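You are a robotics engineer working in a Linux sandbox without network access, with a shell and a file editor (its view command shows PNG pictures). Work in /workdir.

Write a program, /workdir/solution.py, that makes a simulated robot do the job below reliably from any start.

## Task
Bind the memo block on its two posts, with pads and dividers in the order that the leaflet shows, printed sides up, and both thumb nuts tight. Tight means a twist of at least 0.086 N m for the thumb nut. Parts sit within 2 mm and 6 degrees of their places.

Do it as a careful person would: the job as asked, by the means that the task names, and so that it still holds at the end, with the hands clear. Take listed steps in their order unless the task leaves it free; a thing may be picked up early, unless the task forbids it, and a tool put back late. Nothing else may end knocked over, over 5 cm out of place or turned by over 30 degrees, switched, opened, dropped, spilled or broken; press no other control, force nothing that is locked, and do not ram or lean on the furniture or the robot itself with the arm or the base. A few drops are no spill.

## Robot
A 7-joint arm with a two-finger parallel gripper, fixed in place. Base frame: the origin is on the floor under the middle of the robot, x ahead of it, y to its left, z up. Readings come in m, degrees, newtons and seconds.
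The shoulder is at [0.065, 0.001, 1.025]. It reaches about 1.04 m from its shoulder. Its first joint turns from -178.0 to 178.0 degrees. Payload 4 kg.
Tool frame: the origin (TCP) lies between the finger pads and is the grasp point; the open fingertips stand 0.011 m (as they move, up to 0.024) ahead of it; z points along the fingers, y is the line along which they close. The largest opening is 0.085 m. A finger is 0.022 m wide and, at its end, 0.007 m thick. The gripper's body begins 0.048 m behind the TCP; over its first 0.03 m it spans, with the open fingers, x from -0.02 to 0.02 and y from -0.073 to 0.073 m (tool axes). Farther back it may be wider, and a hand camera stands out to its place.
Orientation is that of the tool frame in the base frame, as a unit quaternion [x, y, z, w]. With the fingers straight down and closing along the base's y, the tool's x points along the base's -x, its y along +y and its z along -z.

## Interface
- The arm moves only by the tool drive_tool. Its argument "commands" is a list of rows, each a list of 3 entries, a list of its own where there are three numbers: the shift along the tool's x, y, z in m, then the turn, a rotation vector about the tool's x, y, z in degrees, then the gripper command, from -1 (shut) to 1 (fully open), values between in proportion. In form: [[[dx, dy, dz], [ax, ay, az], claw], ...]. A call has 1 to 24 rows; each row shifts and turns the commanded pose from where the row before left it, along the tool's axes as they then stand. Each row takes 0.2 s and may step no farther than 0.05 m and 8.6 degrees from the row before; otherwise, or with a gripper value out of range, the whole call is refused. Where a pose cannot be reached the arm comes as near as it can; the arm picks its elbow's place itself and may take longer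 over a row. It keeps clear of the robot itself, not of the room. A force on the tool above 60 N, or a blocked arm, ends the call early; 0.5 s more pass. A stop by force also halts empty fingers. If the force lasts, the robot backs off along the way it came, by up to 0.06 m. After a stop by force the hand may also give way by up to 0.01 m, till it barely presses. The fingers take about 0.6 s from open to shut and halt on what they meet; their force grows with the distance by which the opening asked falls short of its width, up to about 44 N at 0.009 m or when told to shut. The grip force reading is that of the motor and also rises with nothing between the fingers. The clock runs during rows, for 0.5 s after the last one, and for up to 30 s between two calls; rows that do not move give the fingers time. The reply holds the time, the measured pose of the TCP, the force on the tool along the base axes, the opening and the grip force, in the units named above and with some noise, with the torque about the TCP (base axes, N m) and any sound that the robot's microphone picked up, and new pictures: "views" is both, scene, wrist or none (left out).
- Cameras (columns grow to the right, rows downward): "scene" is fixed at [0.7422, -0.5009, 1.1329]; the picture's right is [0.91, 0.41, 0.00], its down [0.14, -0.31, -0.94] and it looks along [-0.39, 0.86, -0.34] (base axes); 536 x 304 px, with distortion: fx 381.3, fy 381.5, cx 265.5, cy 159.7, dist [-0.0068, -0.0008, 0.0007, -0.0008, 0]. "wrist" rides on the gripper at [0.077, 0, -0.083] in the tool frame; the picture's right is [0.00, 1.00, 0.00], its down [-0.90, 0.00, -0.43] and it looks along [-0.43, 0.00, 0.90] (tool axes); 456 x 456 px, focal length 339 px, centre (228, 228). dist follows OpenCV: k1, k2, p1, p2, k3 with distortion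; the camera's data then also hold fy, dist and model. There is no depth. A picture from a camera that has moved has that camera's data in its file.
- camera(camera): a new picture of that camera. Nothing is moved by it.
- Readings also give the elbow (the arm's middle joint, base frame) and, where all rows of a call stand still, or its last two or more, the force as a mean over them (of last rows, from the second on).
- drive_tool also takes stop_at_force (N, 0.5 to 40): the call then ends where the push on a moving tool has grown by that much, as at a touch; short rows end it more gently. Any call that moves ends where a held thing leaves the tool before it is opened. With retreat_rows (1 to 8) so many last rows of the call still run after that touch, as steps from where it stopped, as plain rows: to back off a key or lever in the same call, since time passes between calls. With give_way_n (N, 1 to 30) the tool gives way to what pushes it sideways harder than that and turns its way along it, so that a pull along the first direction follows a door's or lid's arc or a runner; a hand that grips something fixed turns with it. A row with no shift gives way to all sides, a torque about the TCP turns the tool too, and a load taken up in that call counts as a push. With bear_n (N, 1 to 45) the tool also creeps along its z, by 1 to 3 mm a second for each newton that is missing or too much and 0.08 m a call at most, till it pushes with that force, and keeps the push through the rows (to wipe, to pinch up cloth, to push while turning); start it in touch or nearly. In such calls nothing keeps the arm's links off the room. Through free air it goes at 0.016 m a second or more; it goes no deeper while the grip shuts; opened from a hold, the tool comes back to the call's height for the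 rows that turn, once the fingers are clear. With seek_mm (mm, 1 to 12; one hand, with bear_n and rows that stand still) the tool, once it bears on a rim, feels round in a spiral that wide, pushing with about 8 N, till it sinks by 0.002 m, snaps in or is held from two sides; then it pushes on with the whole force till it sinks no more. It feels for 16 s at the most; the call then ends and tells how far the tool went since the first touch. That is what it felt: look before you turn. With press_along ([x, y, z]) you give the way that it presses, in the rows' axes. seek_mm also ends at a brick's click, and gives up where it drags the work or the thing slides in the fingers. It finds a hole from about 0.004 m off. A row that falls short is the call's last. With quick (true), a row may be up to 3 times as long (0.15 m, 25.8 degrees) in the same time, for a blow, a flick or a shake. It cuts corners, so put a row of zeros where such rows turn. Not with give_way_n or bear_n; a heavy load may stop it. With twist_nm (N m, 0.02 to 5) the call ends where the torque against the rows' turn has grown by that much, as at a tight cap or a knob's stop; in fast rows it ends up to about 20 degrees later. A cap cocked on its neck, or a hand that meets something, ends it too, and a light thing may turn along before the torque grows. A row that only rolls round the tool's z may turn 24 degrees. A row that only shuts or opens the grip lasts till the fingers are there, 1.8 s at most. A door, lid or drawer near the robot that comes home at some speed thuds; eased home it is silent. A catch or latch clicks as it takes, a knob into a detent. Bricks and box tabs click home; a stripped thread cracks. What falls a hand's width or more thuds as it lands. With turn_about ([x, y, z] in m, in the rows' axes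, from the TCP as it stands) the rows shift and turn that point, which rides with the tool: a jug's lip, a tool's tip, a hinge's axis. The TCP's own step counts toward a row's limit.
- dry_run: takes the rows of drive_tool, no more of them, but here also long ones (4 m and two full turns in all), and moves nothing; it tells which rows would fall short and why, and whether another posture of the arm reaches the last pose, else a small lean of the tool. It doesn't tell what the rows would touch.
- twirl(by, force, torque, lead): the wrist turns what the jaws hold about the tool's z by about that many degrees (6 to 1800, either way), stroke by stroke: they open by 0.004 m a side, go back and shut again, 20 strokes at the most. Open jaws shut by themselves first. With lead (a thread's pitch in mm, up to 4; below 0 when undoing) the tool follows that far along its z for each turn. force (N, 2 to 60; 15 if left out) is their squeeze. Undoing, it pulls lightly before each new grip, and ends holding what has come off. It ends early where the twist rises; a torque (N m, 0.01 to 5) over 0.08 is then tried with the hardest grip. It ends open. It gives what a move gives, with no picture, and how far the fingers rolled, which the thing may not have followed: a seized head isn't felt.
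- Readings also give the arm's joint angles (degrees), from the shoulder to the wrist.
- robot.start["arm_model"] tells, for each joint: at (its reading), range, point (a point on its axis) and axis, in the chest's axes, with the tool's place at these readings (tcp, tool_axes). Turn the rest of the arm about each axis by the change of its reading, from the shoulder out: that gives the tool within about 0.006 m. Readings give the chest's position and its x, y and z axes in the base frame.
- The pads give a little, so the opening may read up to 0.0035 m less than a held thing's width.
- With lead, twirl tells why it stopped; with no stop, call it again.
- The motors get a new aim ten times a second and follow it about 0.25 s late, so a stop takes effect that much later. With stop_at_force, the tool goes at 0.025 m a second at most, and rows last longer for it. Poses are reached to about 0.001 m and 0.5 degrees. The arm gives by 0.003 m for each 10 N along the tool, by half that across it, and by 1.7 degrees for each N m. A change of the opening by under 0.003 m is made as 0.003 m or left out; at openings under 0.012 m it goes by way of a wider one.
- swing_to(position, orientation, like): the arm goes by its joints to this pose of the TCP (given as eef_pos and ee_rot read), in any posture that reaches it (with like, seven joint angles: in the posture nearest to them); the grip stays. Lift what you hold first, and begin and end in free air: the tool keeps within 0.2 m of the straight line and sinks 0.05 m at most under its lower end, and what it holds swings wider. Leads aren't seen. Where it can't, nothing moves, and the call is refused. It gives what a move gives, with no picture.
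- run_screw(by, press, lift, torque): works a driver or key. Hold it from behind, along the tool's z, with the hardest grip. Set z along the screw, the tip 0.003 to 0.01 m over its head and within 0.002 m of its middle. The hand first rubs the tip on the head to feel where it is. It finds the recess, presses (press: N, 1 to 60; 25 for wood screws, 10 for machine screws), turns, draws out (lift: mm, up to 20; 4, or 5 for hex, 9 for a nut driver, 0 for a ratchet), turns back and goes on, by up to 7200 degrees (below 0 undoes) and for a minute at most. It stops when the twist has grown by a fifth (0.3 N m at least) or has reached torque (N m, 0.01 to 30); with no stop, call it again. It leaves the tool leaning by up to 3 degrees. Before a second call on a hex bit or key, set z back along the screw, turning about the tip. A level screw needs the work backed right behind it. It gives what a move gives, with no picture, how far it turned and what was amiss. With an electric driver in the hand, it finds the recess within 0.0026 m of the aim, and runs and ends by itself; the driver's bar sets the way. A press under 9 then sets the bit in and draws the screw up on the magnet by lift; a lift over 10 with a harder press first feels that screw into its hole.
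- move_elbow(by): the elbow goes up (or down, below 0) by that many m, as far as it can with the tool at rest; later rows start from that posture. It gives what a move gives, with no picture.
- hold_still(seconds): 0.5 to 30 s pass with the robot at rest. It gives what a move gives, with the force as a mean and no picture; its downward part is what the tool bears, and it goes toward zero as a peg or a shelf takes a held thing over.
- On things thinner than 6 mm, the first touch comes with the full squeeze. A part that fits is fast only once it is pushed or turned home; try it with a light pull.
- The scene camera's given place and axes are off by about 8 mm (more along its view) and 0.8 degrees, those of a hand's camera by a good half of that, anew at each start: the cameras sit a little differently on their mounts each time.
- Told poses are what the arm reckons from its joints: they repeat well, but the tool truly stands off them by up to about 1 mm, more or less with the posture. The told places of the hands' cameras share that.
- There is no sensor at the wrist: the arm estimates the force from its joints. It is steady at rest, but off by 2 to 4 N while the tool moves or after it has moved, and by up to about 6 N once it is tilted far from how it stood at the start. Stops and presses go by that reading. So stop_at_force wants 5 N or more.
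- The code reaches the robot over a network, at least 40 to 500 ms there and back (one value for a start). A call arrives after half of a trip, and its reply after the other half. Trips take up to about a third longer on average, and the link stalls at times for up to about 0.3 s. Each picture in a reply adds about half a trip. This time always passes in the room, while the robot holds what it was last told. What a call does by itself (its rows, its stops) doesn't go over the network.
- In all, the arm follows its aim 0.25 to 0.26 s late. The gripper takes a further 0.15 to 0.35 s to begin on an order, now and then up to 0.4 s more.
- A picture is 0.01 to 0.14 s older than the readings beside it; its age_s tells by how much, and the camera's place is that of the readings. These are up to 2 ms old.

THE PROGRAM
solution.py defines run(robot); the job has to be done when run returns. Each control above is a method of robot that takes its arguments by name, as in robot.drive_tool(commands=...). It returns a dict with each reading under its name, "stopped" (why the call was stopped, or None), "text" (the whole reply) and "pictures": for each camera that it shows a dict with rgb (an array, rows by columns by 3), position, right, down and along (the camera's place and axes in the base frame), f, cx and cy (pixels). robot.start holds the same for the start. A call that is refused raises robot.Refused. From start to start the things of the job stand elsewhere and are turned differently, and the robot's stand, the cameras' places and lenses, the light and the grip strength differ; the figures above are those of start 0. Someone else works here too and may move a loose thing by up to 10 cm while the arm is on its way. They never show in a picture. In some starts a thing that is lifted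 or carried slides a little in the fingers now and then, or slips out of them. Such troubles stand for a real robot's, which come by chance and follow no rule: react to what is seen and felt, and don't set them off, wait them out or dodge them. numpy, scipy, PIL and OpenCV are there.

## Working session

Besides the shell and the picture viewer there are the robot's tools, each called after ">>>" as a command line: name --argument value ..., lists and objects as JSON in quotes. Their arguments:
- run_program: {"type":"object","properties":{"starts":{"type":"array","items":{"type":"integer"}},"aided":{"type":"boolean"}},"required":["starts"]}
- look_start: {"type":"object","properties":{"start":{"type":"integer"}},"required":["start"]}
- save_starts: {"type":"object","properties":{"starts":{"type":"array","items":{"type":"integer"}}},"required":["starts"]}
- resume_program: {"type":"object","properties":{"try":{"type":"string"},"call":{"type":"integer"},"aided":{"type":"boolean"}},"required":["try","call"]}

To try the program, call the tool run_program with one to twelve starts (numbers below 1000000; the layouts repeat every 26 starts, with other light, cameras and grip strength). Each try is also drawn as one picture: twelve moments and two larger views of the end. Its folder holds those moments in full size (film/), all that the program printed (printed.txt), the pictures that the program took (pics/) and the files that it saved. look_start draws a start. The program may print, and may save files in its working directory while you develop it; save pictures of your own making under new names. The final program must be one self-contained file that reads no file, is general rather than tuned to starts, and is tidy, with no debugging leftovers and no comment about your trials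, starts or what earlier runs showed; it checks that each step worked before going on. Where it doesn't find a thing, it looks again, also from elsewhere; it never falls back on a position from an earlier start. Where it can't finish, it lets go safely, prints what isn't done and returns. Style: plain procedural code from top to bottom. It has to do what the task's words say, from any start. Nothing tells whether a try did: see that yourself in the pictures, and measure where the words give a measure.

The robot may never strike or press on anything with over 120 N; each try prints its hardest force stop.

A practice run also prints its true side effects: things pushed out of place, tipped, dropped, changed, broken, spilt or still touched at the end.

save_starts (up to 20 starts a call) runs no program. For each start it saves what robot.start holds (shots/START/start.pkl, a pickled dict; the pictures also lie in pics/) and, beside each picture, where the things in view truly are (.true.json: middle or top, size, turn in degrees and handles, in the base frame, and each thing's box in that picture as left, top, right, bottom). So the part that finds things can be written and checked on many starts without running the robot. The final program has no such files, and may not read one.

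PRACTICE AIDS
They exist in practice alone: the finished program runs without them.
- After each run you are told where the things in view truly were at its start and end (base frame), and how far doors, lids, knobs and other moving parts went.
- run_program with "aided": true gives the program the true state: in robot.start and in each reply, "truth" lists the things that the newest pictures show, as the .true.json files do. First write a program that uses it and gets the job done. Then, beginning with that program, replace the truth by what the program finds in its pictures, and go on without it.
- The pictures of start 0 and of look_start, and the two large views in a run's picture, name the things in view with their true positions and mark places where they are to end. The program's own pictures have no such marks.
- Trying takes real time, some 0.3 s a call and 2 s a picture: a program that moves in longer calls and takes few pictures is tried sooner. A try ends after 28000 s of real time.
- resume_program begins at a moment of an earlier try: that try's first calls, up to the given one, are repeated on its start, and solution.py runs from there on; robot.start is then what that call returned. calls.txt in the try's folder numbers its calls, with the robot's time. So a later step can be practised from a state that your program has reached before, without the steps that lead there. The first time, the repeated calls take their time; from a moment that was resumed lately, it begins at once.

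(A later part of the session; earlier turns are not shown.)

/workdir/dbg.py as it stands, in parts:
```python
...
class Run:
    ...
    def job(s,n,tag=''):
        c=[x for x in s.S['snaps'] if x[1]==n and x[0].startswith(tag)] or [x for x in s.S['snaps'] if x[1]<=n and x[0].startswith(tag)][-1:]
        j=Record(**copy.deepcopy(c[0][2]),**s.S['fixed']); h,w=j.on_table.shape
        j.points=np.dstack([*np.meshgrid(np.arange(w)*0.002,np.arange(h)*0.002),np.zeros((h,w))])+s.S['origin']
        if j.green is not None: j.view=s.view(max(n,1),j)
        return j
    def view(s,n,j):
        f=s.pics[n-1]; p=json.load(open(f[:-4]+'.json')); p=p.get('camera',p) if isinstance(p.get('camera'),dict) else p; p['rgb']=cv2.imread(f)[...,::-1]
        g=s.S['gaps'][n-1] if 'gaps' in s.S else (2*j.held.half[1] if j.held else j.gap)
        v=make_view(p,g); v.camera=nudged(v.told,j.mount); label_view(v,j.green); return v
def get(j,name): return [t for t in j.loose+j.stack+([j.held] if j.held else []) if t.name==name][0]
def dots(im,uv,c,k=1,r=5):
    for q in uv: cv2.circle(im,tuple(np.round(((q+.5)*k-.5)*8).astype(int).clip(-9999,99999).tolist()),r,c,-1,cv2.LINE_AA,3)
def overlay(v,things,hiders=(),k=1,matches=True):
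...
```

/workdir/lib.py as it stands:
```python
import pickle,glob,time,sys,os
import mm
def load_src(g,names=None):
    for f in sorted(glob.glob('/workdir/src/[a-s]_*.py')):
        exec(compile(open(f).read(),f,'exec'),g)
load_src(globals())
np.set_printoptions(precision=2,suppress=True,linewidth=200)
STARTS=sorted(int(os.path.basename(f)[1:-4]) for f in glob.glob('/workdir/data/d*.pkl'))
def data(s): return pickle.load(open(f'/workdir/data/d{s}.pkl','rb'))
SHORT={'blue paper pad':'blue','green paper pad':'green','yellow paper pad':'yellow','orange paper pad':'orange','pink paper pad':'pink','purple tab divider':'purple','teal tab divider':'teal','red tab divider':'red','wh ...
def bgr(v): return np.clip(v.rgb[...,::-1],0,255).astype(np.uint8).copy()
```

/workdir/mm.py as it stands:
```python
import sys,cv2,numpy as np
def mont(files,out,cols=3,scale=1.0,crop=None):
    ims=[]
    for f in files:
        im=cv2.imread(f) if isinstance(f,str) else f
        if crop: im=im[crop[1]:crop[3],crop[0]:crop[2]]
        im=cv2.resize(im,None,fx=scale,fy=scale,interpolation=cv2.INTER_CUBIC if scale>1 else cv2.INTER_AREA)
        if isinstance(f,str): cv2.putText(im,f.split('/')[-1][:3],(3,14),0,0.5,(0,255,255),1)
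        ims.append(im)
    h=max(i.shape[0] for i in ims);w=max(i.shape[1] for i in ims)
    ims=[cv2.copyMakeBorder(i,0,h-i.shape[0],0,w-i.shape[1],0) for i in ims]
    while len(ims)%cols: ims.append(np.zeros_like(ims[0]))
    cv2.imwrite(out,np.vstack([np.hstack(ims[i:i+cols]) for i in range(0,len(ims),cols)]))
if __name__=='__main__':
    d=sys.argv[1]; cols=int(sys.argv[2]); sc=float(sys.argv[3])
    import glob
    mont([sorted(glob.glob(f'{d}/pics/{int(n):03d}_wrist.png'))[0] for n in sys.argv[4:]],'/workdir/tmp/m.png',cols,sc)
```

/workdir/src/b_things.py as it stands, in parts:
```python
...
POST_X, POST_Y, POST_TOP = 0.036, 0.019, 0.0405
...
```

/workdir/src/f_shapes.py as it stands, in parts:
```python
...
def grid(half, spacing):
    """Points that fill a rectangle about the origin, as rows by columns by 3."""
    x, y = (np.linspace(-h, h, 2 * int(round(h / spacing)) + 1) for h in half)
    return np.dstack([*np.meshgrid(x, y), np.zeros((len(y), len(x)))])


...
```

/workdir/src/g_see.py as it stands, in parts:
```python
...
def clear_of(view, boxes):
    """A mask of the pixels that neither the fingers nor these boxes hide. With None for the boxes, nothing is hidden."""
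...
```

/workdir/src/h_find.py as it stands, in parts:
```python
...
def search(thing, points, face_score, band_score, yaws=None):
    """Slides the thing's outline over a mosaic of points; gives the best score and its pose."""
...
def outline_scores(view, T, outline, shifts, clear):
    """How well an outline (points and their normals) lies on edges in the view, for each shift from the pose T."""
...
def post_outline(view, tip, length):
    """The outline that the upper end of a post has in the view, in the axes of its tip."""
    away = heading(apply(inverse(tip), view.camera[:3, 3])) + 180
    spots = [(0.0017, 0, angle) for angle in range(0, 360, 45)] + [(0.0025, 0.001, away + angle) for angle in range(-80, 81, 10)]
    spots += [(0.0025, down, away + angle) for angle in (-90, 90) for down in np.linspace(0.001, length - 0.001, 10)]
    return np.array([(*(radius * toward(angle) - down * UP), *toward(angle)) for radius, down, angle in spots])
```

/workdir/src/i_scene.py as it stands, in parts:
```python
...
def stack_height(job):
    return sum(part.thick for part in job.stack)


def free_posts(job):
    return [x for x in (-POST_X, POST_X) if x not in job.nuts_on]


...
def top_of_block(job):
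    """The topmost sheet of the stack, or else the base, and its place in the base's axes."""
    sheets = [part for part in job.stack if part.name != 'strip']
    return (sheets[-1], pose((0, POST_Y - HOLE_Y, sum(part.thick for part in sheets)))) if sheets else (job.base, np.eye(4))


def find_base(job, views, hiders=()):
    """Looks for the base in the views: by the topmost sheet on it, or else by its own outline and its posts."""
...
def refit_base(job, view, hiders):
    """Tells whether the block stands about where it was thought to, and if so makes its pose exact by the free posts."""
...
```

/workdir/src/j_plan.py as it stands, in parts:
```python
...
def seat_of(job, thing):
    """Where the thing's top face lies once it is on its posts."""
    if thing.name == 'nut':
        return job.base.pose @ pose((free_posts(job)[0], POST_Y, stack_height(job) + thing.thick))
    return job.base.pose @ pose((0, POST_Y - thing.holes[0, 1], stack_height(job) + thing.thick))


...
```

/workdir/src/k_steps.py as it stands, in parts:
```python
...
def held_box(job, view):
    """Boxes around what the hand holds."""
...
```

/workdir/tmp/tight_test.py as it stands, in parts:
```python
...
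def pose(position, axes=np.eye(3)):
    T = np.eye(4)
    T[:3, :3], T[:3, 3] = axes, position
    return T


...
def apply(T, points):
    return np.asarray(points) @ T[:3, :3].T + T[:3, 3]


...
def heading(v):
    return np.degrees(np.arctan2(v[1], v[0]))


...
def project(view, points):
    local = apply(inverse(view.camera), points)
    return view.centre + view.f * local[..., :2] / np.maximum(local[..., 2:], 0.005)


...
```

View /workdir/tmp/m.png

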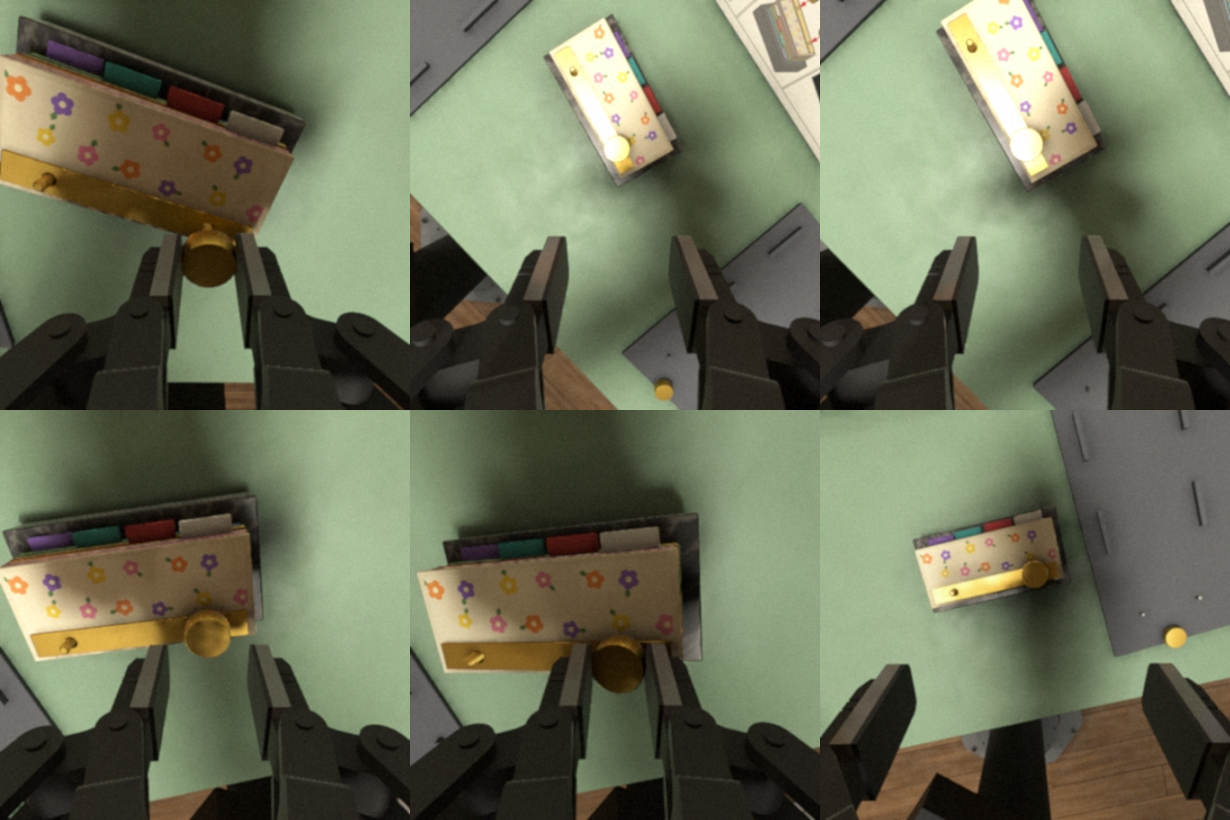

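```bash
cd /workdir && for f in runs/03[2-6]*/log.txt; do python3 - $f <<'P'
import sys,re
L=open(sys.argv[1]).read().split('\n'); s=''
for l in L:
    t=l[11:].strip()
    if t.startswith('twirl'):
        m=re.search(r'z([\d.]+) (-?[\d.]+) ',t); s+=' %s%d@%s'%('T' if 'rose' in t else '' if 'None' in t else '?',float(m[2]),m[1][1:])
    if t.startswith('tighten'): s+=' |'
    if t.startswith('refit_held') and 'gap2' in t: F=re.search(r'F(\d+)',t)[1]
if s: print(sys.argv[1][5:17],'F'+F,s)
P
done; python3 - <<'P'
from dbg import *
r=Run('036_start125'); j=r.job(109,'look_for nut'); print(j.base.pose[:3,3]*1000,heading(j.base.pose[:3,0]))
for n in(110,111,112):
    print(find_base(j,[r.view(n,j)]),j.base.pose[:3,3]*1000,heading(j.base.pose[:3,0]))
P
grep -rn "twirl" runs/036_start125/calls.txt | head -3; cat src/t_mech5.py | head -40
```

```text
032_start111 F26  910@28.8 890@27.5 T284@26.8 T2@26.7 | 900@30.7 900@28.4 T285@27.9 T1@28.0 |
032_start114 F18  910@30.5 900@29.3 T270@28.2 T2@28.3 | 910@27.0 900@25.8 T260@26.0 T2@26.1 |
032_start118 F19  870@24.8 910@22.9 T307@22.7 T2@22.6 | 880@27.0 900@24.6 T335@23.7 T2@23.8 |
035_start115 F18  910@29.2 900@26.7 T270@25.8 T18@25.9 | 920@29.8 900@27.1 T284@26.9 T2@26.9 |
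035_start117 F23  920@22.0 720@23.1 T425@22.9 T2@22.9 | ?440@34.8 |
035_start119 F16  930@28.2 900@26.8 T258@26.5 T2@26.5 | 920@26.4 900@23.8 T219@24.1 T32@23.3 T2@23.1 |
035_start120 F30  910@26.5 900@24.2 T219@23.9 T7@23.5 | 920@29.2 900@27.6 T270@27.6 T0@27.7 |
035_start121 F17  930@30.8 900@31.7 T245@32.3 T1@32.5 | 920@30.8 900@33.1 T270@32.3 T0@32.3 |
035_start122 F29  890@29.2 900@27.5 T296@27.7 T1@27.9 | 900@27.6 900@25.4 T296@24.8 T12@24.9 |
035_start124 F20  900@28.6 900@27.7 T270@28.0 T1@28.1 | 890@28.1 900@26.7 T296@25.7 T1@25.7 |
035_start126 F24  920@29.8 900@29.6 T270@28.3 T2@28.4 | 910@27.4 900@27.2 T270@27.1 T1@27.3 |
035_start127 F21  920@28.1 900@26.3 T271@26.7 T2@26.7 | 900@28.0 900@25.6 T270@24.2 T1@24.3 |
035_start128 F22  930@28.9 900@27.5 T245@27.7 T2@27.8 | 920@28.1 900@26.7 T245@26.4 T1@26.7 |
036_start110 F18  920@28.2 900@28.0 T245@27.6 T2@27.8 | 930@28.7 900@26.9 T245@26.0 T1@26.0 |
036_start117 F23  920@27.4 900@25.7 T284@24.5 T23@24.5 | 910@27.1 900@24.7 T285@23.9 T2@24.0 |
036_start125 F20  930@28.4 890@27.2 T258@26.9 556@28.2 661@29.7 T353@29.2 | -781@30.1 ?-193@30.9
036_start130 F16  920@28.9 900@26.6 T271@26.6 T2@26.7 | 920@27.4 900@25.9 T284@25.8 T1@25.9 |
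036_start133 F20  ?190@33.1 |
036_start134 F16  930@28.2 900@27.6 T259@27.1 T1@27.2 | 920@28.8 900@26.9 T271@26.7 T11@26.7 |
036_start135 F16  940@28.3 900@27.0 T259@26.7 T2@26.7 | 930@27.5 900@26.8 T270@26.3 T2@26.5 |
036_start137 F19  900@27.9 900@26.9 T284@27.0 T2@27.1 | 900@29.5 900@27.9 T284@27.9 T2@28.1 |
036_start138 F21  910@26.6 900@24.5 T270@24.3 T1@24.3 | 920@27.8 900@26.4 T270@25.5 T2@25.6 |
[409.58 401.03 766.69] 116.9203998625482
True [412.11 401.75 766.75] 125.11430433511042
True [411.92 402.45 766.74] 125.25540852383688
True [412.12 401.64 766.75] 125.23751909504692
604:604 932.3 s twirl
605:605 1002.4 s twirl
606:606 1040.9 s twirl
import pickle,time
def run(robot):
    job=Record(robot=robot,gap=FULL_GAP); note(job,robot.start)
    out=[]
    def st(tag):
        r=job.reading; off=inverse(job.aim)@job.tool
        print(tag,r['clock'],r['eef_pos'],'off',np.round(off[:3,3]*1000,1),'F',r['contact_force'],'gap',r['finger_gap'],r['grip_force'],(r['stopped'] or '')[:40],r.get('sound',''))
    def shot(tag):
        r=robot.camera(camera='wrist'); out.append(dict(tag=tag,pic=r['pictures']['wrist'],tool=job.tool,gap=job.reading['finger_gap']))
        return r
    def touch(d,f=5,v=None):
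        v=job.aim[:3,2] if v is None else v
        n=int(np.ceil(d/0.003))
        return not follow(job,[shifted(job.aim,v*d*k/n) for k in range(1,n+1)],stop_at_force=f)
    def grip(g): follow(job,[job.aim],g)
    def lift(h): move(job,shifted(job.aim,UP*h))
    x,y,yaw,u=0.376,0.636,-49,-0.018
    c=np.array([x,y,0.755+0.0207-0.005])+toward(yaw+90)*0.004+toward(yaw)*u
    G=pose(c,fingers_down(yaw))
    move(job,shifted(G,UP*0.1),gap=0.064); move(job,shifted(G,UP*0.01)); touch(0.01)
    grip(0.046); st('grip'); lift(0.08)
    c=np.array([0.435,0.35,0.765]); G=pose(c,fingers_down(-49))
    move(job,shifted(G,UP*0.08),G); touch(0.01); grip(0.06); st('put'); lift(0.02)
    def trial(lean,roll,back,dy=0,skew=0,g=0.06,close=0.046):
        R=fingers_down(-49+skew,lean)@turn('x',roll)
        G=pose(c*[1,1,0]+UP*(0.74+0.008)-R[:,2]*tip_ahead(g)+R[:,0]*0.011*np.sign(lean)+R[:,1]*dy-toward(-49)*0.004,R)
        move(job,shifted(G,UP*0.02),G,gap=g); touch(0.012,5,-UP); z=job.tool[2,3]
        if back: lift(back)
        grip(close)
        z1=job.tool[2,3]; lift(0.01); ok=job.reading['grip_force']>10
        s='%s %.4f %.4f %.4f %s'%((lean,roll,back,dy,skew,g),z,z1,job.reading['finger_gap'],'OK' if ok else 'fail'); lift(-0.009); grip(0.06); lift(0.02)
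        return ok,s
    for t in ((-12,0,0.001),(12,1,0),(12,-1,0),(12,2,0),(20,-2,0),(12,0,0,0.002),(12,0,0.001,-0.002),(20,0,0.001,0.003,0,0.064),(12,0,0.001,0,3,0.064),(0,0,0,0,3),(6,0,0),(25,3,0)):
        ok,s=trial(*t); print(s)
        if not ok or len(t)>3:
            ok,s=trial(20,0,0.002,0,0,0.07); print('     recentre',s)
    lift(0.1)
```

```bash
cd /workdir && grep -n -A42 "is_seated strip" runs/036_start133/log.txt | cut -c1-175 | head -48; echo; grep -n -A14 "is_seated strip" runs/036_start136/log.txt | cut -c1-175 | head -24
```

```text
212:  760 v95   is_seated strip -> [True True] flat0.89 free0.95 off1.3 shows0.99 tilt18.5 dz12.7 base (359.1 460.2 766.3 y-14.2 t0.0)
213-  760 v95  thread_on -> True 
214-  760 v95  pick_up nut True
215-  763 v96   best_grasp nut -> plan(spin45 lean0 shift0 depth9.5 cost0.0 roll-0 direct) (419.1 317.0 759.4 y-3.8 t0.0) sh1.00
216-  768 v97   best_grasp nut -> plan(spin45 lean0 shift0 depth9.5 cost0.0 roll4 direct) (419.5 316.9 753.4 y-0.0 t0.0) sh0.92
217-  773 v97   feel  -> -0.35m  z767.3
218-  777 v98   refit_held  -> 0.51m (-0.9 -0.1 14.2 y52.2 t0.1) gap22.0 F20 sh0.54 0.92
219-  777 v98  pick_up -> True gap22.0 F20
220-  777 v98  screw_on
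221-  777 v98   hover_over_posts
222-  777 v98    sighting_pose (329.3 488.2 840.1 y61.1 t0.0) -> (345.9 456.2 844.1 y61.1 t0.0) [ 24. -27.   4.]
223-  783 v99    refit_held  -> 1.71m (0.8 -0.2 14.2 y59.0 t0.1) gap21.7 F20 sh0.21 0.90
224-  783 v99    refit_base  -> True (359.2 460.5 766.3 y-14.8 t0.0)
225-  785 v100   refit_held  -> 0.03m (0.9 -0.3 14.2 y44.9 t0.1) gap21.7 F20 sh0.44 0.90
226-  785 v100  hover_over_posts -> (329.1 487.2 840.1 y61.1 t0.0) 
227-  791 v100  ease_down (329.1 487.2 840.1 y61.1 t0.0) -> 3.92m of 12.0 miss [-0.18 -0.12] F[-1.2, -2.1, 3.9]
228-  813 v100  start_nut -> None z849.2
229-  813 v100  set_down
230-  813 v100   best_grasp nut -> plan(spin60 lean0 shift0 depth9.5 cost0.0 roll3 direct) (203.5 454.3 753.4 y15.0 t0.0) sh0.92
231-  813 v100   parking_pose nut -> (203.3 453.4 767.6 y59.9 t0.0) 
232-  818 v101   refit_held  -> 2.15m (3.0 -0.7 14.2 y37.7 t0.1) gap22.0 F20 sh0.25 0.65
233-  821 v101   feel  -> 3.77m touch z771.3
234-  824 v101  set_down -> None 
235-  824 v101 screw_on -> False 
236-  824 v101 pick_up nut True
237-  826 v102  best_grasp nut -> plan(spin75 lean0 shift0 depth9.5 cost0.0 roll-2 direct) (203.2 452.8 759.4 y-5.0 t0.0) sh1.00
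238-  830 v103  best_grasp nut -> plan(spin75 lean0 shift0 depth9.5 cost4.0 roll6 INDIRECT) (203.0 452.6 752.0 y-1.6 t7.2) sh0.79
239-  835 v103  feel  -> -0.39m  z765.8
240-  840 v104  refit_held  -> 0.60m (-0.3 -0.2 14.3 y82.5 t0.1) gap22.4 F19 sh0.56 0.81
241-  840 v104 pick_up -> True gap22.4 F19
242-  840 v104 set_down
243-  840 v104  best_grasp nut -> plan(spin90 lean0 shift0 depth9.5 cost0.0 roll2 direct) (195.5 446.3 753.4 y-15.0 t0.0) sh0.79
244-  840 v104  parking_pose nut -> (195.8 446.5 767.7 y67.5 t0.0) 
245-  843 v105  refit_held  -> 0.12m (-0.4 -0.2 14.3 y84.1 t0.1) gap22.4 F19 sh0.67 0.75
246-  846 v105  feel  -> 0.18m  z768.4
247-  849 v105 set_down -> None 
248-  849 v105 pick_up nut True
249-  851 v106  best_grasp nut -> plan(spin75 lean0 shift0 depth9.5 cost0.0 roll2 direct) (196.7 446.8 757.7 y-0.0 t0.0) sh1.00
250-  854 v107  best_grasp nut -> plan(spin75 lean0 shift0 depth9.5 cost0.0 roll-6 direct) (196.8 447.0 753.4 y-8.1 t0.0) sh0.77
251-  866 v107  feel  -> 0.34m  z768.0
252-  871 v108  refit_held  -> 0.15m (-0.0 -0.1 14.4 y65.9 t0.3) gap22.0 F19 sh0.81 0.88
253-  871 v108 pick_up -> True gap22.0 F19
254-  871 v108 screw_on

289:  974 v110  is_seated strip -> [False False] flat0.64 free0.90 off7.9 shows0.83 tilt1.3 dz43.3 base (464.6 304.9 765.9 y177.2 t0.0)
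290-  974 v110 thread_on -> False 
291-  974 v110 pick_up strip True
292-  977 v111 pick_up -> False gap24.1 F0
293-  977 v111 unearth strip
294-  977 v111  look_for strip
295-  983 v113  look_for -> True 
296-  983 v113 unearth -> True 
297-  983 v113 pick_up strip True
298-  986 v114 pick_up -> False gap24.1 F0
299-  986 v114 pick_up strip True
300-  990 v115  best_grasp strip -> plan(spin0 lean14 shift0 depth5.5 cost0.8 roll-36 direct) (472.0 302.1 834.9 y5.5 t0.0) sh0.22
301-  995 v116 pick_up -> False gap24.1 F0
302-  995 v116 pick_up strip True
303-  998 v117 pick_up -> False gap24.1 F0
```

```bash
cd /workdir && grep -n -A22 "871 v108 screw_on" runs/036_start133/log.txt | cut -c1-175; python3 - <<'P'
from dbg import *
import mm
r=Run('036_start133')
ims=[cv2.imread(r.pics[n-1]) for n in (98,99,100,101,110,111,112,113)]
r=Run('036_start136')
j=r.job(109,'is_seated'); v=r.view(110,j); t=get(j,'strip')
ims+=[cv2.imread(r.pics[108]),cv2.imread(r.pics[109]),overlay(v,[(t,seat_of(j,t))]),cv2.imread(r.pics[115])]
mm.mont(ims,'tmp/m.png',4,0.95)
P
```

```text
254:  871 v108 screw_on
255-  871 v108  hover_over_posts
256-  871 v108   sighting_pose (329.4 488.0 840.3 y61.1 t0.0) -> (319.8 470.5 844.3 y61.1 t0.0) [ -5. -19.   4.]
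257-  876 v109   refit_held  -> 0.03m (-0.1 -0.1 14.4 y71.6 t0.3) gap22.0 F20 sh0.88 0.94
258-  876 v109   refit_base  -> True (359.9 462.0 766.3 y-14.9 t0.0)
259-  878 v110   refit_held  -> 0.04m (-0.1 -0.1 14.4 y77.7 t0.3) gap22.0 F20 sh0.83 0.90
260-  878 v110  hover_over_posts -> (330.2 489.6 840.3 y61.1 t0.0) 
261-  889 v110  ease_down (330.2 489.6 840.3 y61.1 t0.0) -> 9.36m of 12.0 miss [-0.22  0.16] F[1.4, -1.2, 3.1]
262-  889 v110  start_nut -> (330.2 489.6 840.3 y61.1 t0.0) z830.9
263-  906 v110  twirl the grip shut on nothing z833.1 190.0 [-0.7, -0.3, -0.1] 
264-  928 v110  tighten -> 0.00m 
265-  928 v110  take_off
266-  930 v110   set_down
267-  933 v110   set_down -> None 
268-  933 v110  take_off -> None 
269-  933 v110 screw_on -> False 
270-  933 v110 unearth nut
271-  933 v110  look_for nut
272-  939 v112   locate_on_block nut -> (319.8 475.4 808.0 y-14.9 t0.0) sh1.00
273-  939 v112  look_for -> True 
274-  939 v112 unearth -> True 
275-  939 v112 pick_up nut True
276-  942 v113  locate_on_block nut -> None sh0.44
```

View /workdir/tmp/m.png

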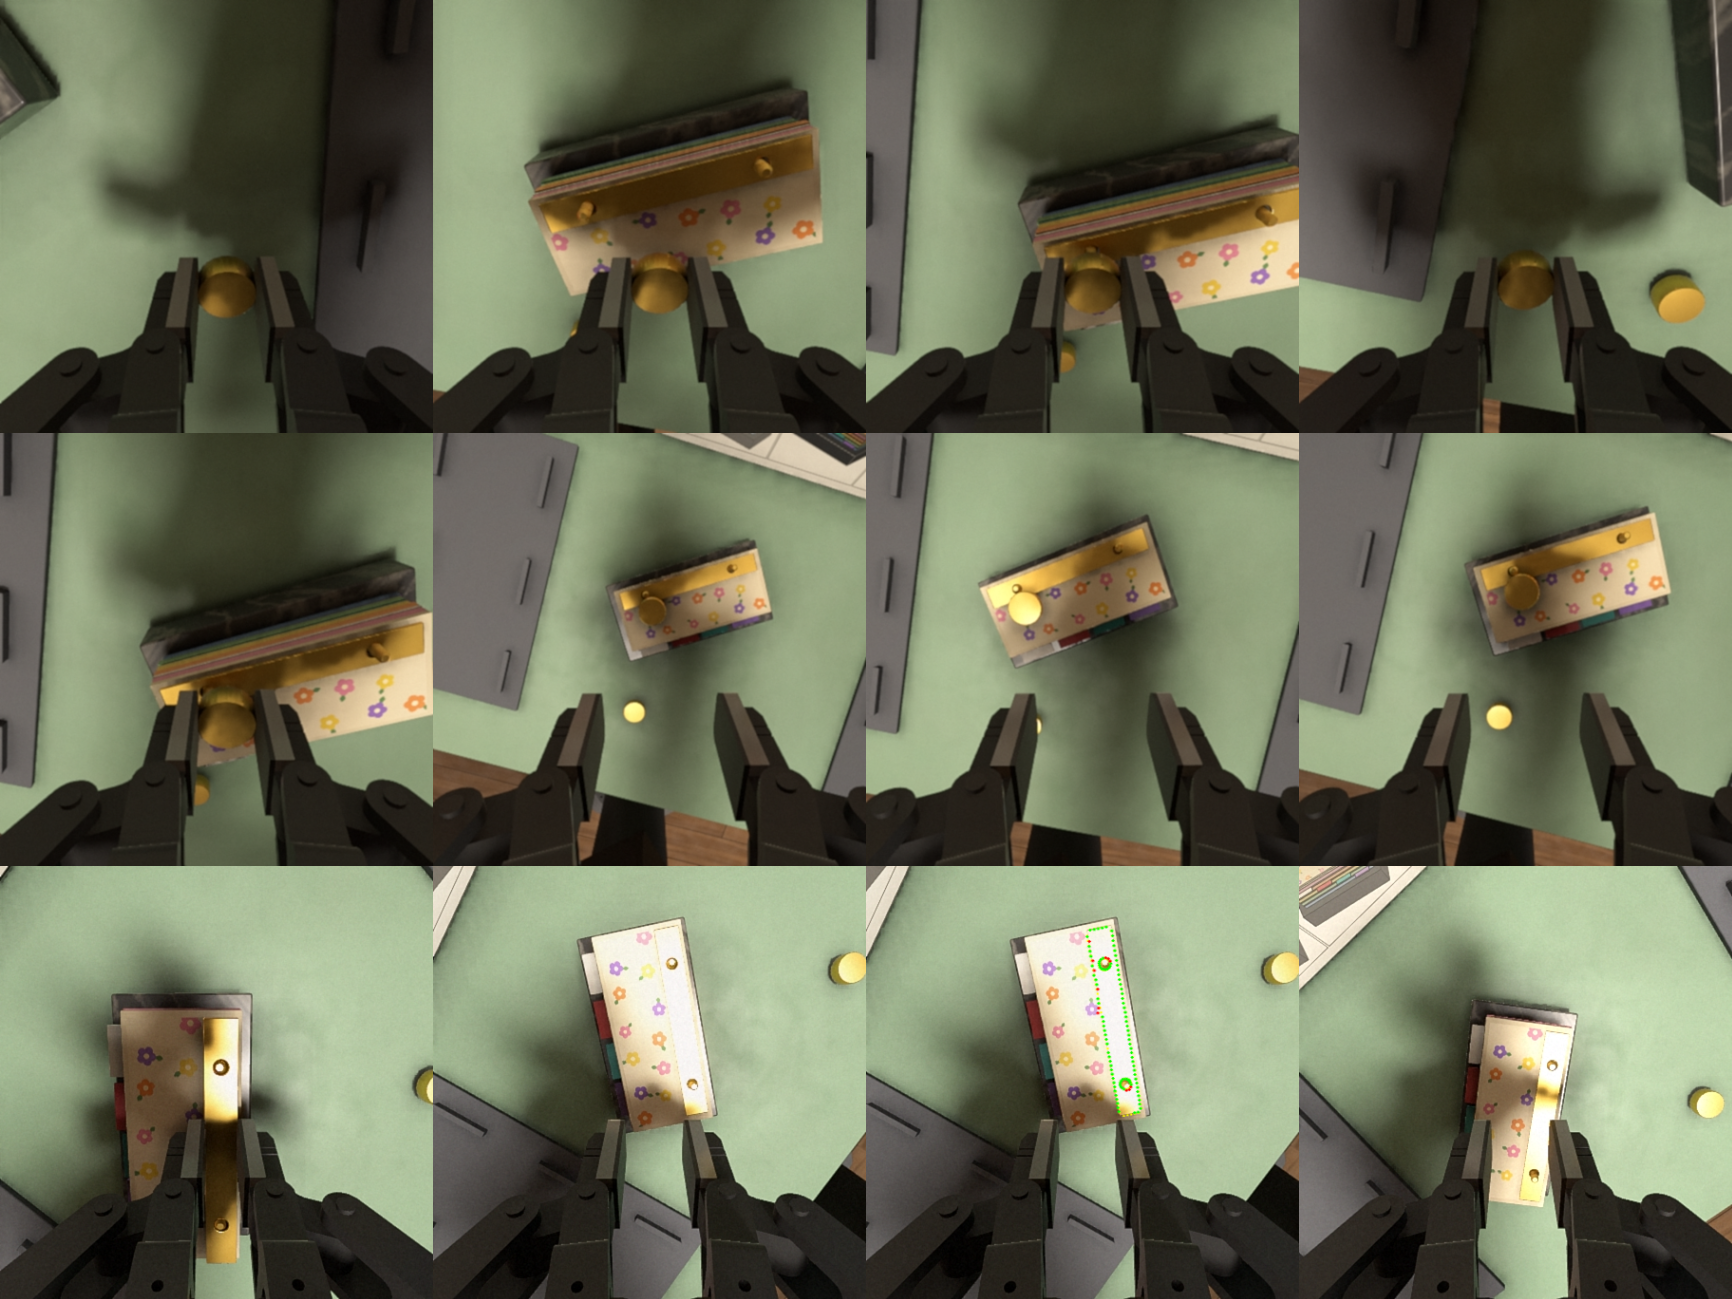

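```bash
cd /workdir && python3 - <<'P'
from dbg import *
import mm
r=Run('036_start133'); ims=[]
for n,m in ((99,99),(109,109),(110,109),(100,99)):
    j=r.job(m,'refit_base'); v=r.view(n,j); vm=r.view(m,j); print(refit_base(j,vm,held_box(j,vm)),j.base.pose[:3,3]*1000,heading(j.base.pose[:3,0]))
    top,place=top_of_block(j); im=overlay(v,[(top,j.base.pose@place)],k=3,matches=False)
    for x in(-POST_X,POST_X):
        tip=j.base.pose@pose((x,POST_Y,POST_TOP)); dots(im,project(v,apply(tip,post_outline(v,tip,.008)[:,:3])),(0,0,255),3,5)
    dots(im,project(v,apply(v.tool@j.grip,j.held.rim[:,:3])),(255,0,0),3,6)
    ims.append(im[350:1050,250:1368])
mm.mont(ims,'tmp/m.png',2,0.8)
P
awk '$2>878 && $2<935' runs/036_start133/calls.txt | tr '\n' ';'
```

```text
True [359.22 460.48 766.34] -14.83107904191001
True [359.94 461.99 766.34] -14.856563989362456
True [359.94 461.99 766.34] -14.856563989362456
True [359.22 460.48 766.34] -14.83107904191001
599 878.2 s drive_tool;600 879.5 s drive_tool;601 880.4 s drive_tool;602 881.3 s drive_tool;603 882.2 s drive_tool;604 883.1 s drive_tool;605 884.0 s drive_tool;606 884.9 s drive_tool;607 885.8 s drive_tool;608 886.7 s drive_tool;609 887.6 s drive_tool;610 888.5 s drive_tool;611 889.4 s drive_tool;612 892.5 s drive_tool;613 893.6 s drive_tool;614 895.7 s drive_tool;615 896.8 s drive_tool;616 900.1 s drive_tool;617 901.0 s drive_tool;618 902.0 s drive_tool;619 902.9 s drive_tool;620 903.8 s drive_tool;621 904.7 s drive_tool;622 905.6 s drive_tool;623 906.5 s drive_tool;624 928.5 s twirl;625 930.2 s drive_tool;626 931.9 s drive_tool;627 933.2 s drive_tool;
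```

View /workdir/tmp/m.png

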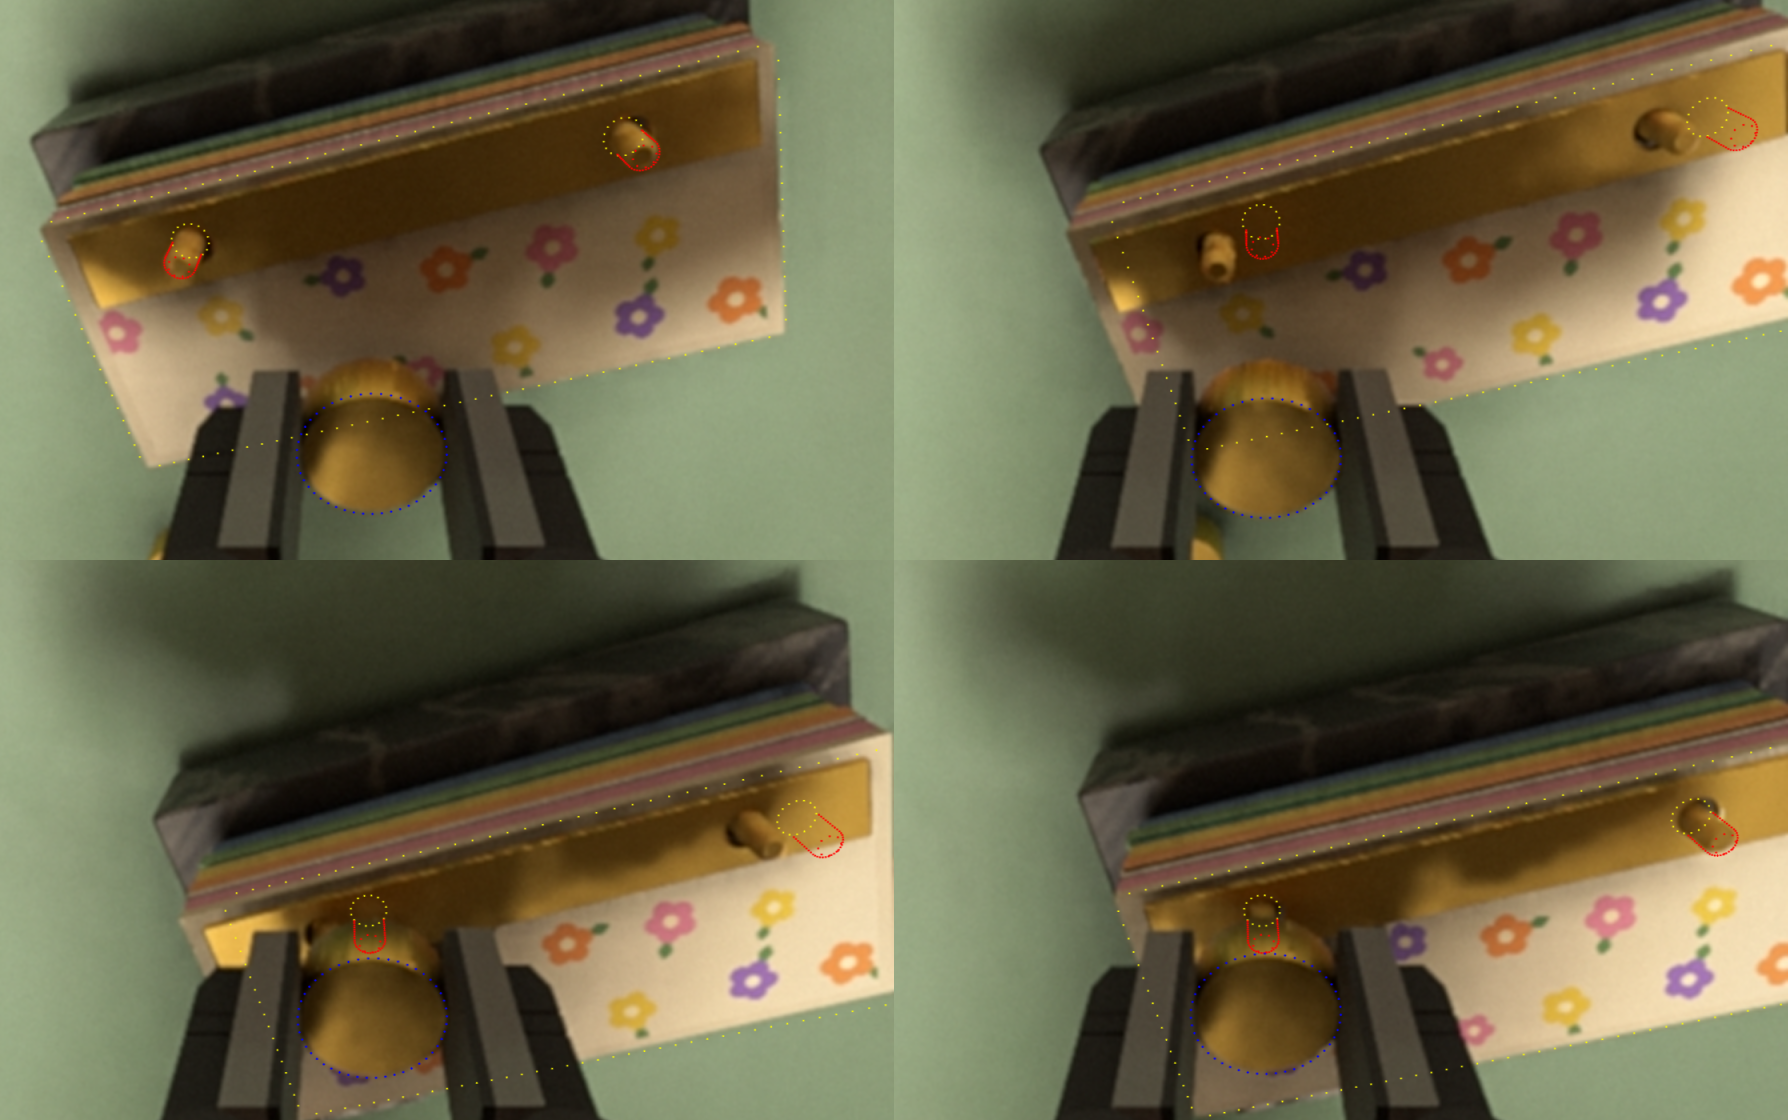

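```bash
cd /workdir && cat > tmp/rb.py <<'P'
import sys; sys.path.insert(0,'/workdir')
from dbg import *
from multiprocessing import Pool
def one(d):
    r=Run(os.path.basename(d)); out=[]
    for t,n,_ in r.S['snaps']:
        if t.startswith('refit_base'):
            j=r.job(n,'refit_base'); v=j.view; hid=held_box(j,v); ok=refit_base(j,v,hid)
            if not ok: out.append((d[-8:],n,len(j.stack),None)); continue
            clear=clear_of(v,hid); L=min(POST_TOP-stack_height(j),.02); sh=grid((.009,.009),.0003); row=[]
            for x in free_posts(j):
                tip=j.base.pose@pose((x,POST_Y,POST_TOP)); s=outline_scores(v,tip,post_outline(v,tip,L),sh,clear)
                far=np.linalg.norm(sh,axis=2)>.003
                row.append((s[30,30],np.median(s),s[far].max()))
            out.append((d[-8:],n,len(j.stack),np.array(row)))
    return out
if __name__=='__main__':
    R=sum(Pool(2).map(one,sorted(glob.glob('runs/03[56]*'))),[]); pickle.dump(R,open('tmp/rb.pkl','wb'))
P
time python3 tmp/rb.py; python3 - <<'P'
import pickle,numpy as np
np.set_printoptions(precision=2,suppress=True,linewidth=200)
R=pickle.load(open('/workdir/tmp/rb.pkl','rb')); print(len(R),[r[:3] for r in R if r[3] is None])
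G=[r for r in R if r[3] is not None]
for key,nm in ((lambda r:(r[3][:,0]/r[3][:,1]).min(),'peak/median'),(lambda r:(r[3][:,0]/r[3][:,2]).min(),'peak/far'),(lambda r:(r[3][:,0]).min(),'peak')):
    print(nm,np.percentile([key(r) for r in G],[5,25,50]))
    for r in sorted(G,key=key)[:7]: print('  ',r[:3],round(key(r),2),r[3].ravel())
P
```

```text
294 [('start110', 55, 5), ('start110', 97, 9), ('start117', 122, 11)]
peak/median [2.12 2.59 2.92]
   ('start133', 109, 11) 0.76 [1.34 1.77 6.09 2.88 1.97 4.45]
   ('start117', 106, 11) 1.64 [4.34 2.64 5.13 7.   2.27 4.61]
   ('start134', 48, 5) 1.82 [10.88  2.5   7.76  4.45  2.45  4.96]
   ('start130', 56, 5) 1.83 [8.1  2.19 6.65 4.15 2.27 4.81]
   ('start124', 63, 5) 1.89 [4.97 2.63 4.68 8.74 2.3  6.72]
   ('start115', 32, 2) 1.93 [5.24 2.72 5.12 6.16 2.51 5.78]
   ('start117', 39, 3) 1.96 [9.38 2.61 7.08 4.97 2.53 4.55]
peak/far [0.97 1.12 1.2 ]
   ('start133', 109, 11) 0.22 [1.34 1.77 6.09 2.88 1.97 4.45]
   ('start110', 33, 2) 0.56 [7.72 2.62 6.2  3.63 1.53 6.44]
   ('start117', 106, 11) 0.85 [4.34 2.64 5.13 7.   2.27 4.61]
   ('start130', 56, 5) 0.86 [8.1  2.19 6.65 4.15 2.27 4.81]
   ('start128', 66, 5) 0.89 [11.68  3.06  8.72  7.79  2.8   8.79]
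   ('start125', 94, 9) 0.89 [7.36 2.66 8.28 7.51 2.6  6.29]
   ('start134', 48, 5) 0.9 [10.88  2.5   7.76  4.45  2.45  4.96]
peak [5.05 6.34 7.33]
   ('start133', 109, 11) 1.34 [1.34 1.77 6.09 2.88 1.97 4.45]
   ('start110', 33, 2) 3.63 [7.72 2.62 6.2  3.63 1.53 6.44]
   ('start130', 56, 5) 4.15 [8.1  2.19 6.65 4.15 2.27 4.81]
   ('start117', 106, 11) 4.34 [4.34 2.64 5.13 7.   2.27 4.61]
   ('start134', 48, 5) 4.45 [10.88  2.5   7.76  4.45  2.45  4.96]
   ('start125', 87, 8) 4.59 [4.59 2.1  3.82 8.53 2.44 6.79]
   ('start130', 39, 3) 4.69 [7.98 2.25 6.5  4.69 2.3  4.65]
real	0m42.176s
user	1m19.365s
sys	0m2.841s
```

```bash
cd /workdir && sed -n '/^  3[2-9][0-9] v4[4-9]/,/v66/p' runs/036_start131/log.txt | cut -c1-170 | head -36; sed -n '/ v73 /,/ v78 /p' runs/036_start132/log.txt | cut -c1-170 | head -24; python3 - <<'P'
from dbg import *
import mm
r=Run('036_start131')
ims=[cv2.imread(r.pics[n-1]) for n in (3,46,49,50)]
r=Run('036_start132')
ims+=[cv2.imread(r.pics[n-1]) for n in (72,73,74,92)]
mm.mont(ims,'tmp/m.png',4,0.95)
P
```

```text
  333 v44   is_seated yellow -> [True True] flat1.00 free1.00 off1.0 shows0.99 tilt0.2 dz0.3 base (453.7 469.3 766.3 y84.3 t0.0)
  333 v44  thread_on -> True 
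  333 v44  pick_up red True
  337 v45   lying_on red -> [pink] 
  337 v45   pick_up pink False 1
  340 v46    best_grasp pink -> plan(spin0 lean14 shift24 depth5.5 cost1.6 roll27 INDIRECT) (222.1 553.2 758.9 y99.3 t1.7) sh1.00
  344 v47    best_grasp pink -> plan(spin0 lean14 shift0 depth3.0 cost0.8 roll28 INDIRECT) (222.0 553.1 758.9 y99.3 t1.7) sh0.93
  350 v47    feel  -> -0.51m  z778.0
  354 v48    refit_held  -> 0.57m (-4.5 0.0 19.4 y-0.3 t13.9) gap51.9 F26 sh0.76 0.86
  354 v48   pick_up -> True gap51.9 F26
  354 v48   set_down
  354 v48    best_grasp pink -> plan(spin0 lean14 shift0 depth3.0 cost1.1 roll-120 direct) (269.8 511.5 757.3 y-45.2 t0.0) sh0.93
  354 v48    parking_pose pink -> (269.6 511.7 777.2 y-45.4 t13.9) 
  360 v49    refit_held  -> 0.00m (-4.5 0.0 19.4 y-0.3 t13.9) gap51.9 F27 sh0.86 0.86
  363 v49    feel  -> 9.07m touch z778.8
  366 v49   set_down -> None 
  366 v49  pick_up -> False gap62.0 F0
  366 v49  unearth red
  366 v49   look_for red
  390 v56    is_itself cover -> False (810.6 211.8 755.4 y-41.8 t0.1)
  411 v62    is_itself cover -> False (811.0 211.9 755.2 y-41.6 t0.3)
  411 v62   look_for -> False 
  411 v62   pick_up pink False 1
  419 v63    best_grasp pink -> plan(spin180 lean14 shift0 depth3.0 cost0.9 roll74 INDIRECT) (269.6 510.6 759.5 y-45.2 t0.7) sh1.00
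  423 v64    best_grasp pink -> plan(spin180 lean14 shift0 depth3.0 cost0.9 roll75 INDIRECT) (269.7 510.6 759.1 y-45.2 t0.6) sh0.97
  429 v64    feel  -> 0.05m  z778.9
  433 v65    refit_held  -> 0.52m (-5.4 0.0 19.2 y179.9 t14.1) gap51.9 F26 sh0.79 0.84
  433 v65   pick_up -> True gap51.9 F26
  433 v65   set_down
  433 v65    best_grasp pink -> plan(spin0 lean14 shift0 depth3.0 cost1.1 roll-120 direct) (269.8 511.5 757.3 y-45.2 t0.0) sh0.97
  433 v65    parking_pose pink -> (269.4 511.9 777.2 y134.7 t14.1) 
  435 v66    refit_held  -> 0.00m (-5.4 0.0 19.2 y179.9 t14.1) gap51.9 F26 sh0.82 0.82
  532 v73   look_for -> True 
  532 v73  unearth -> True 
  532 v73  pick_up red True
  536 v74   best_grasp red -> None (340.6 359.9 753.3 y67.9 t30.8) sh0.93
  536 v74   slide_free red
  536 v74    plan_slide red -> None 
  536 v74    plan_slide red -> None 
  536 v74   slide_free -> False 
  536 v74  pick_up -> False gap62.0 F0
  536 v74  pick_up red True
  541 v75   best_grasp red -> None (340.5 359.9 753.3 y67.9 t31.0) sh0.93
  541 v75   slide_free red
  541 v75    plan_slide red -> None 
  541 v75    plan_slide red -> None 
  541 v75   slide_free -> False 
  541 v75  pick_up -> False gap62.0 F0
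  541 v75  pick_up red True
  546 v76   best_grasp red -> None (340.6 359.9 753.3 y67.9 t30.7) sh0.94
  546 v76   slide_free red
  546 v76    plan_slide red -> None 
  546 v76    plan_slide red -> None 
  546 v76   slide_free -> False 
  546 v76  pick_up -> False gap62.0 F0
  546 v76  pick_up red True
```

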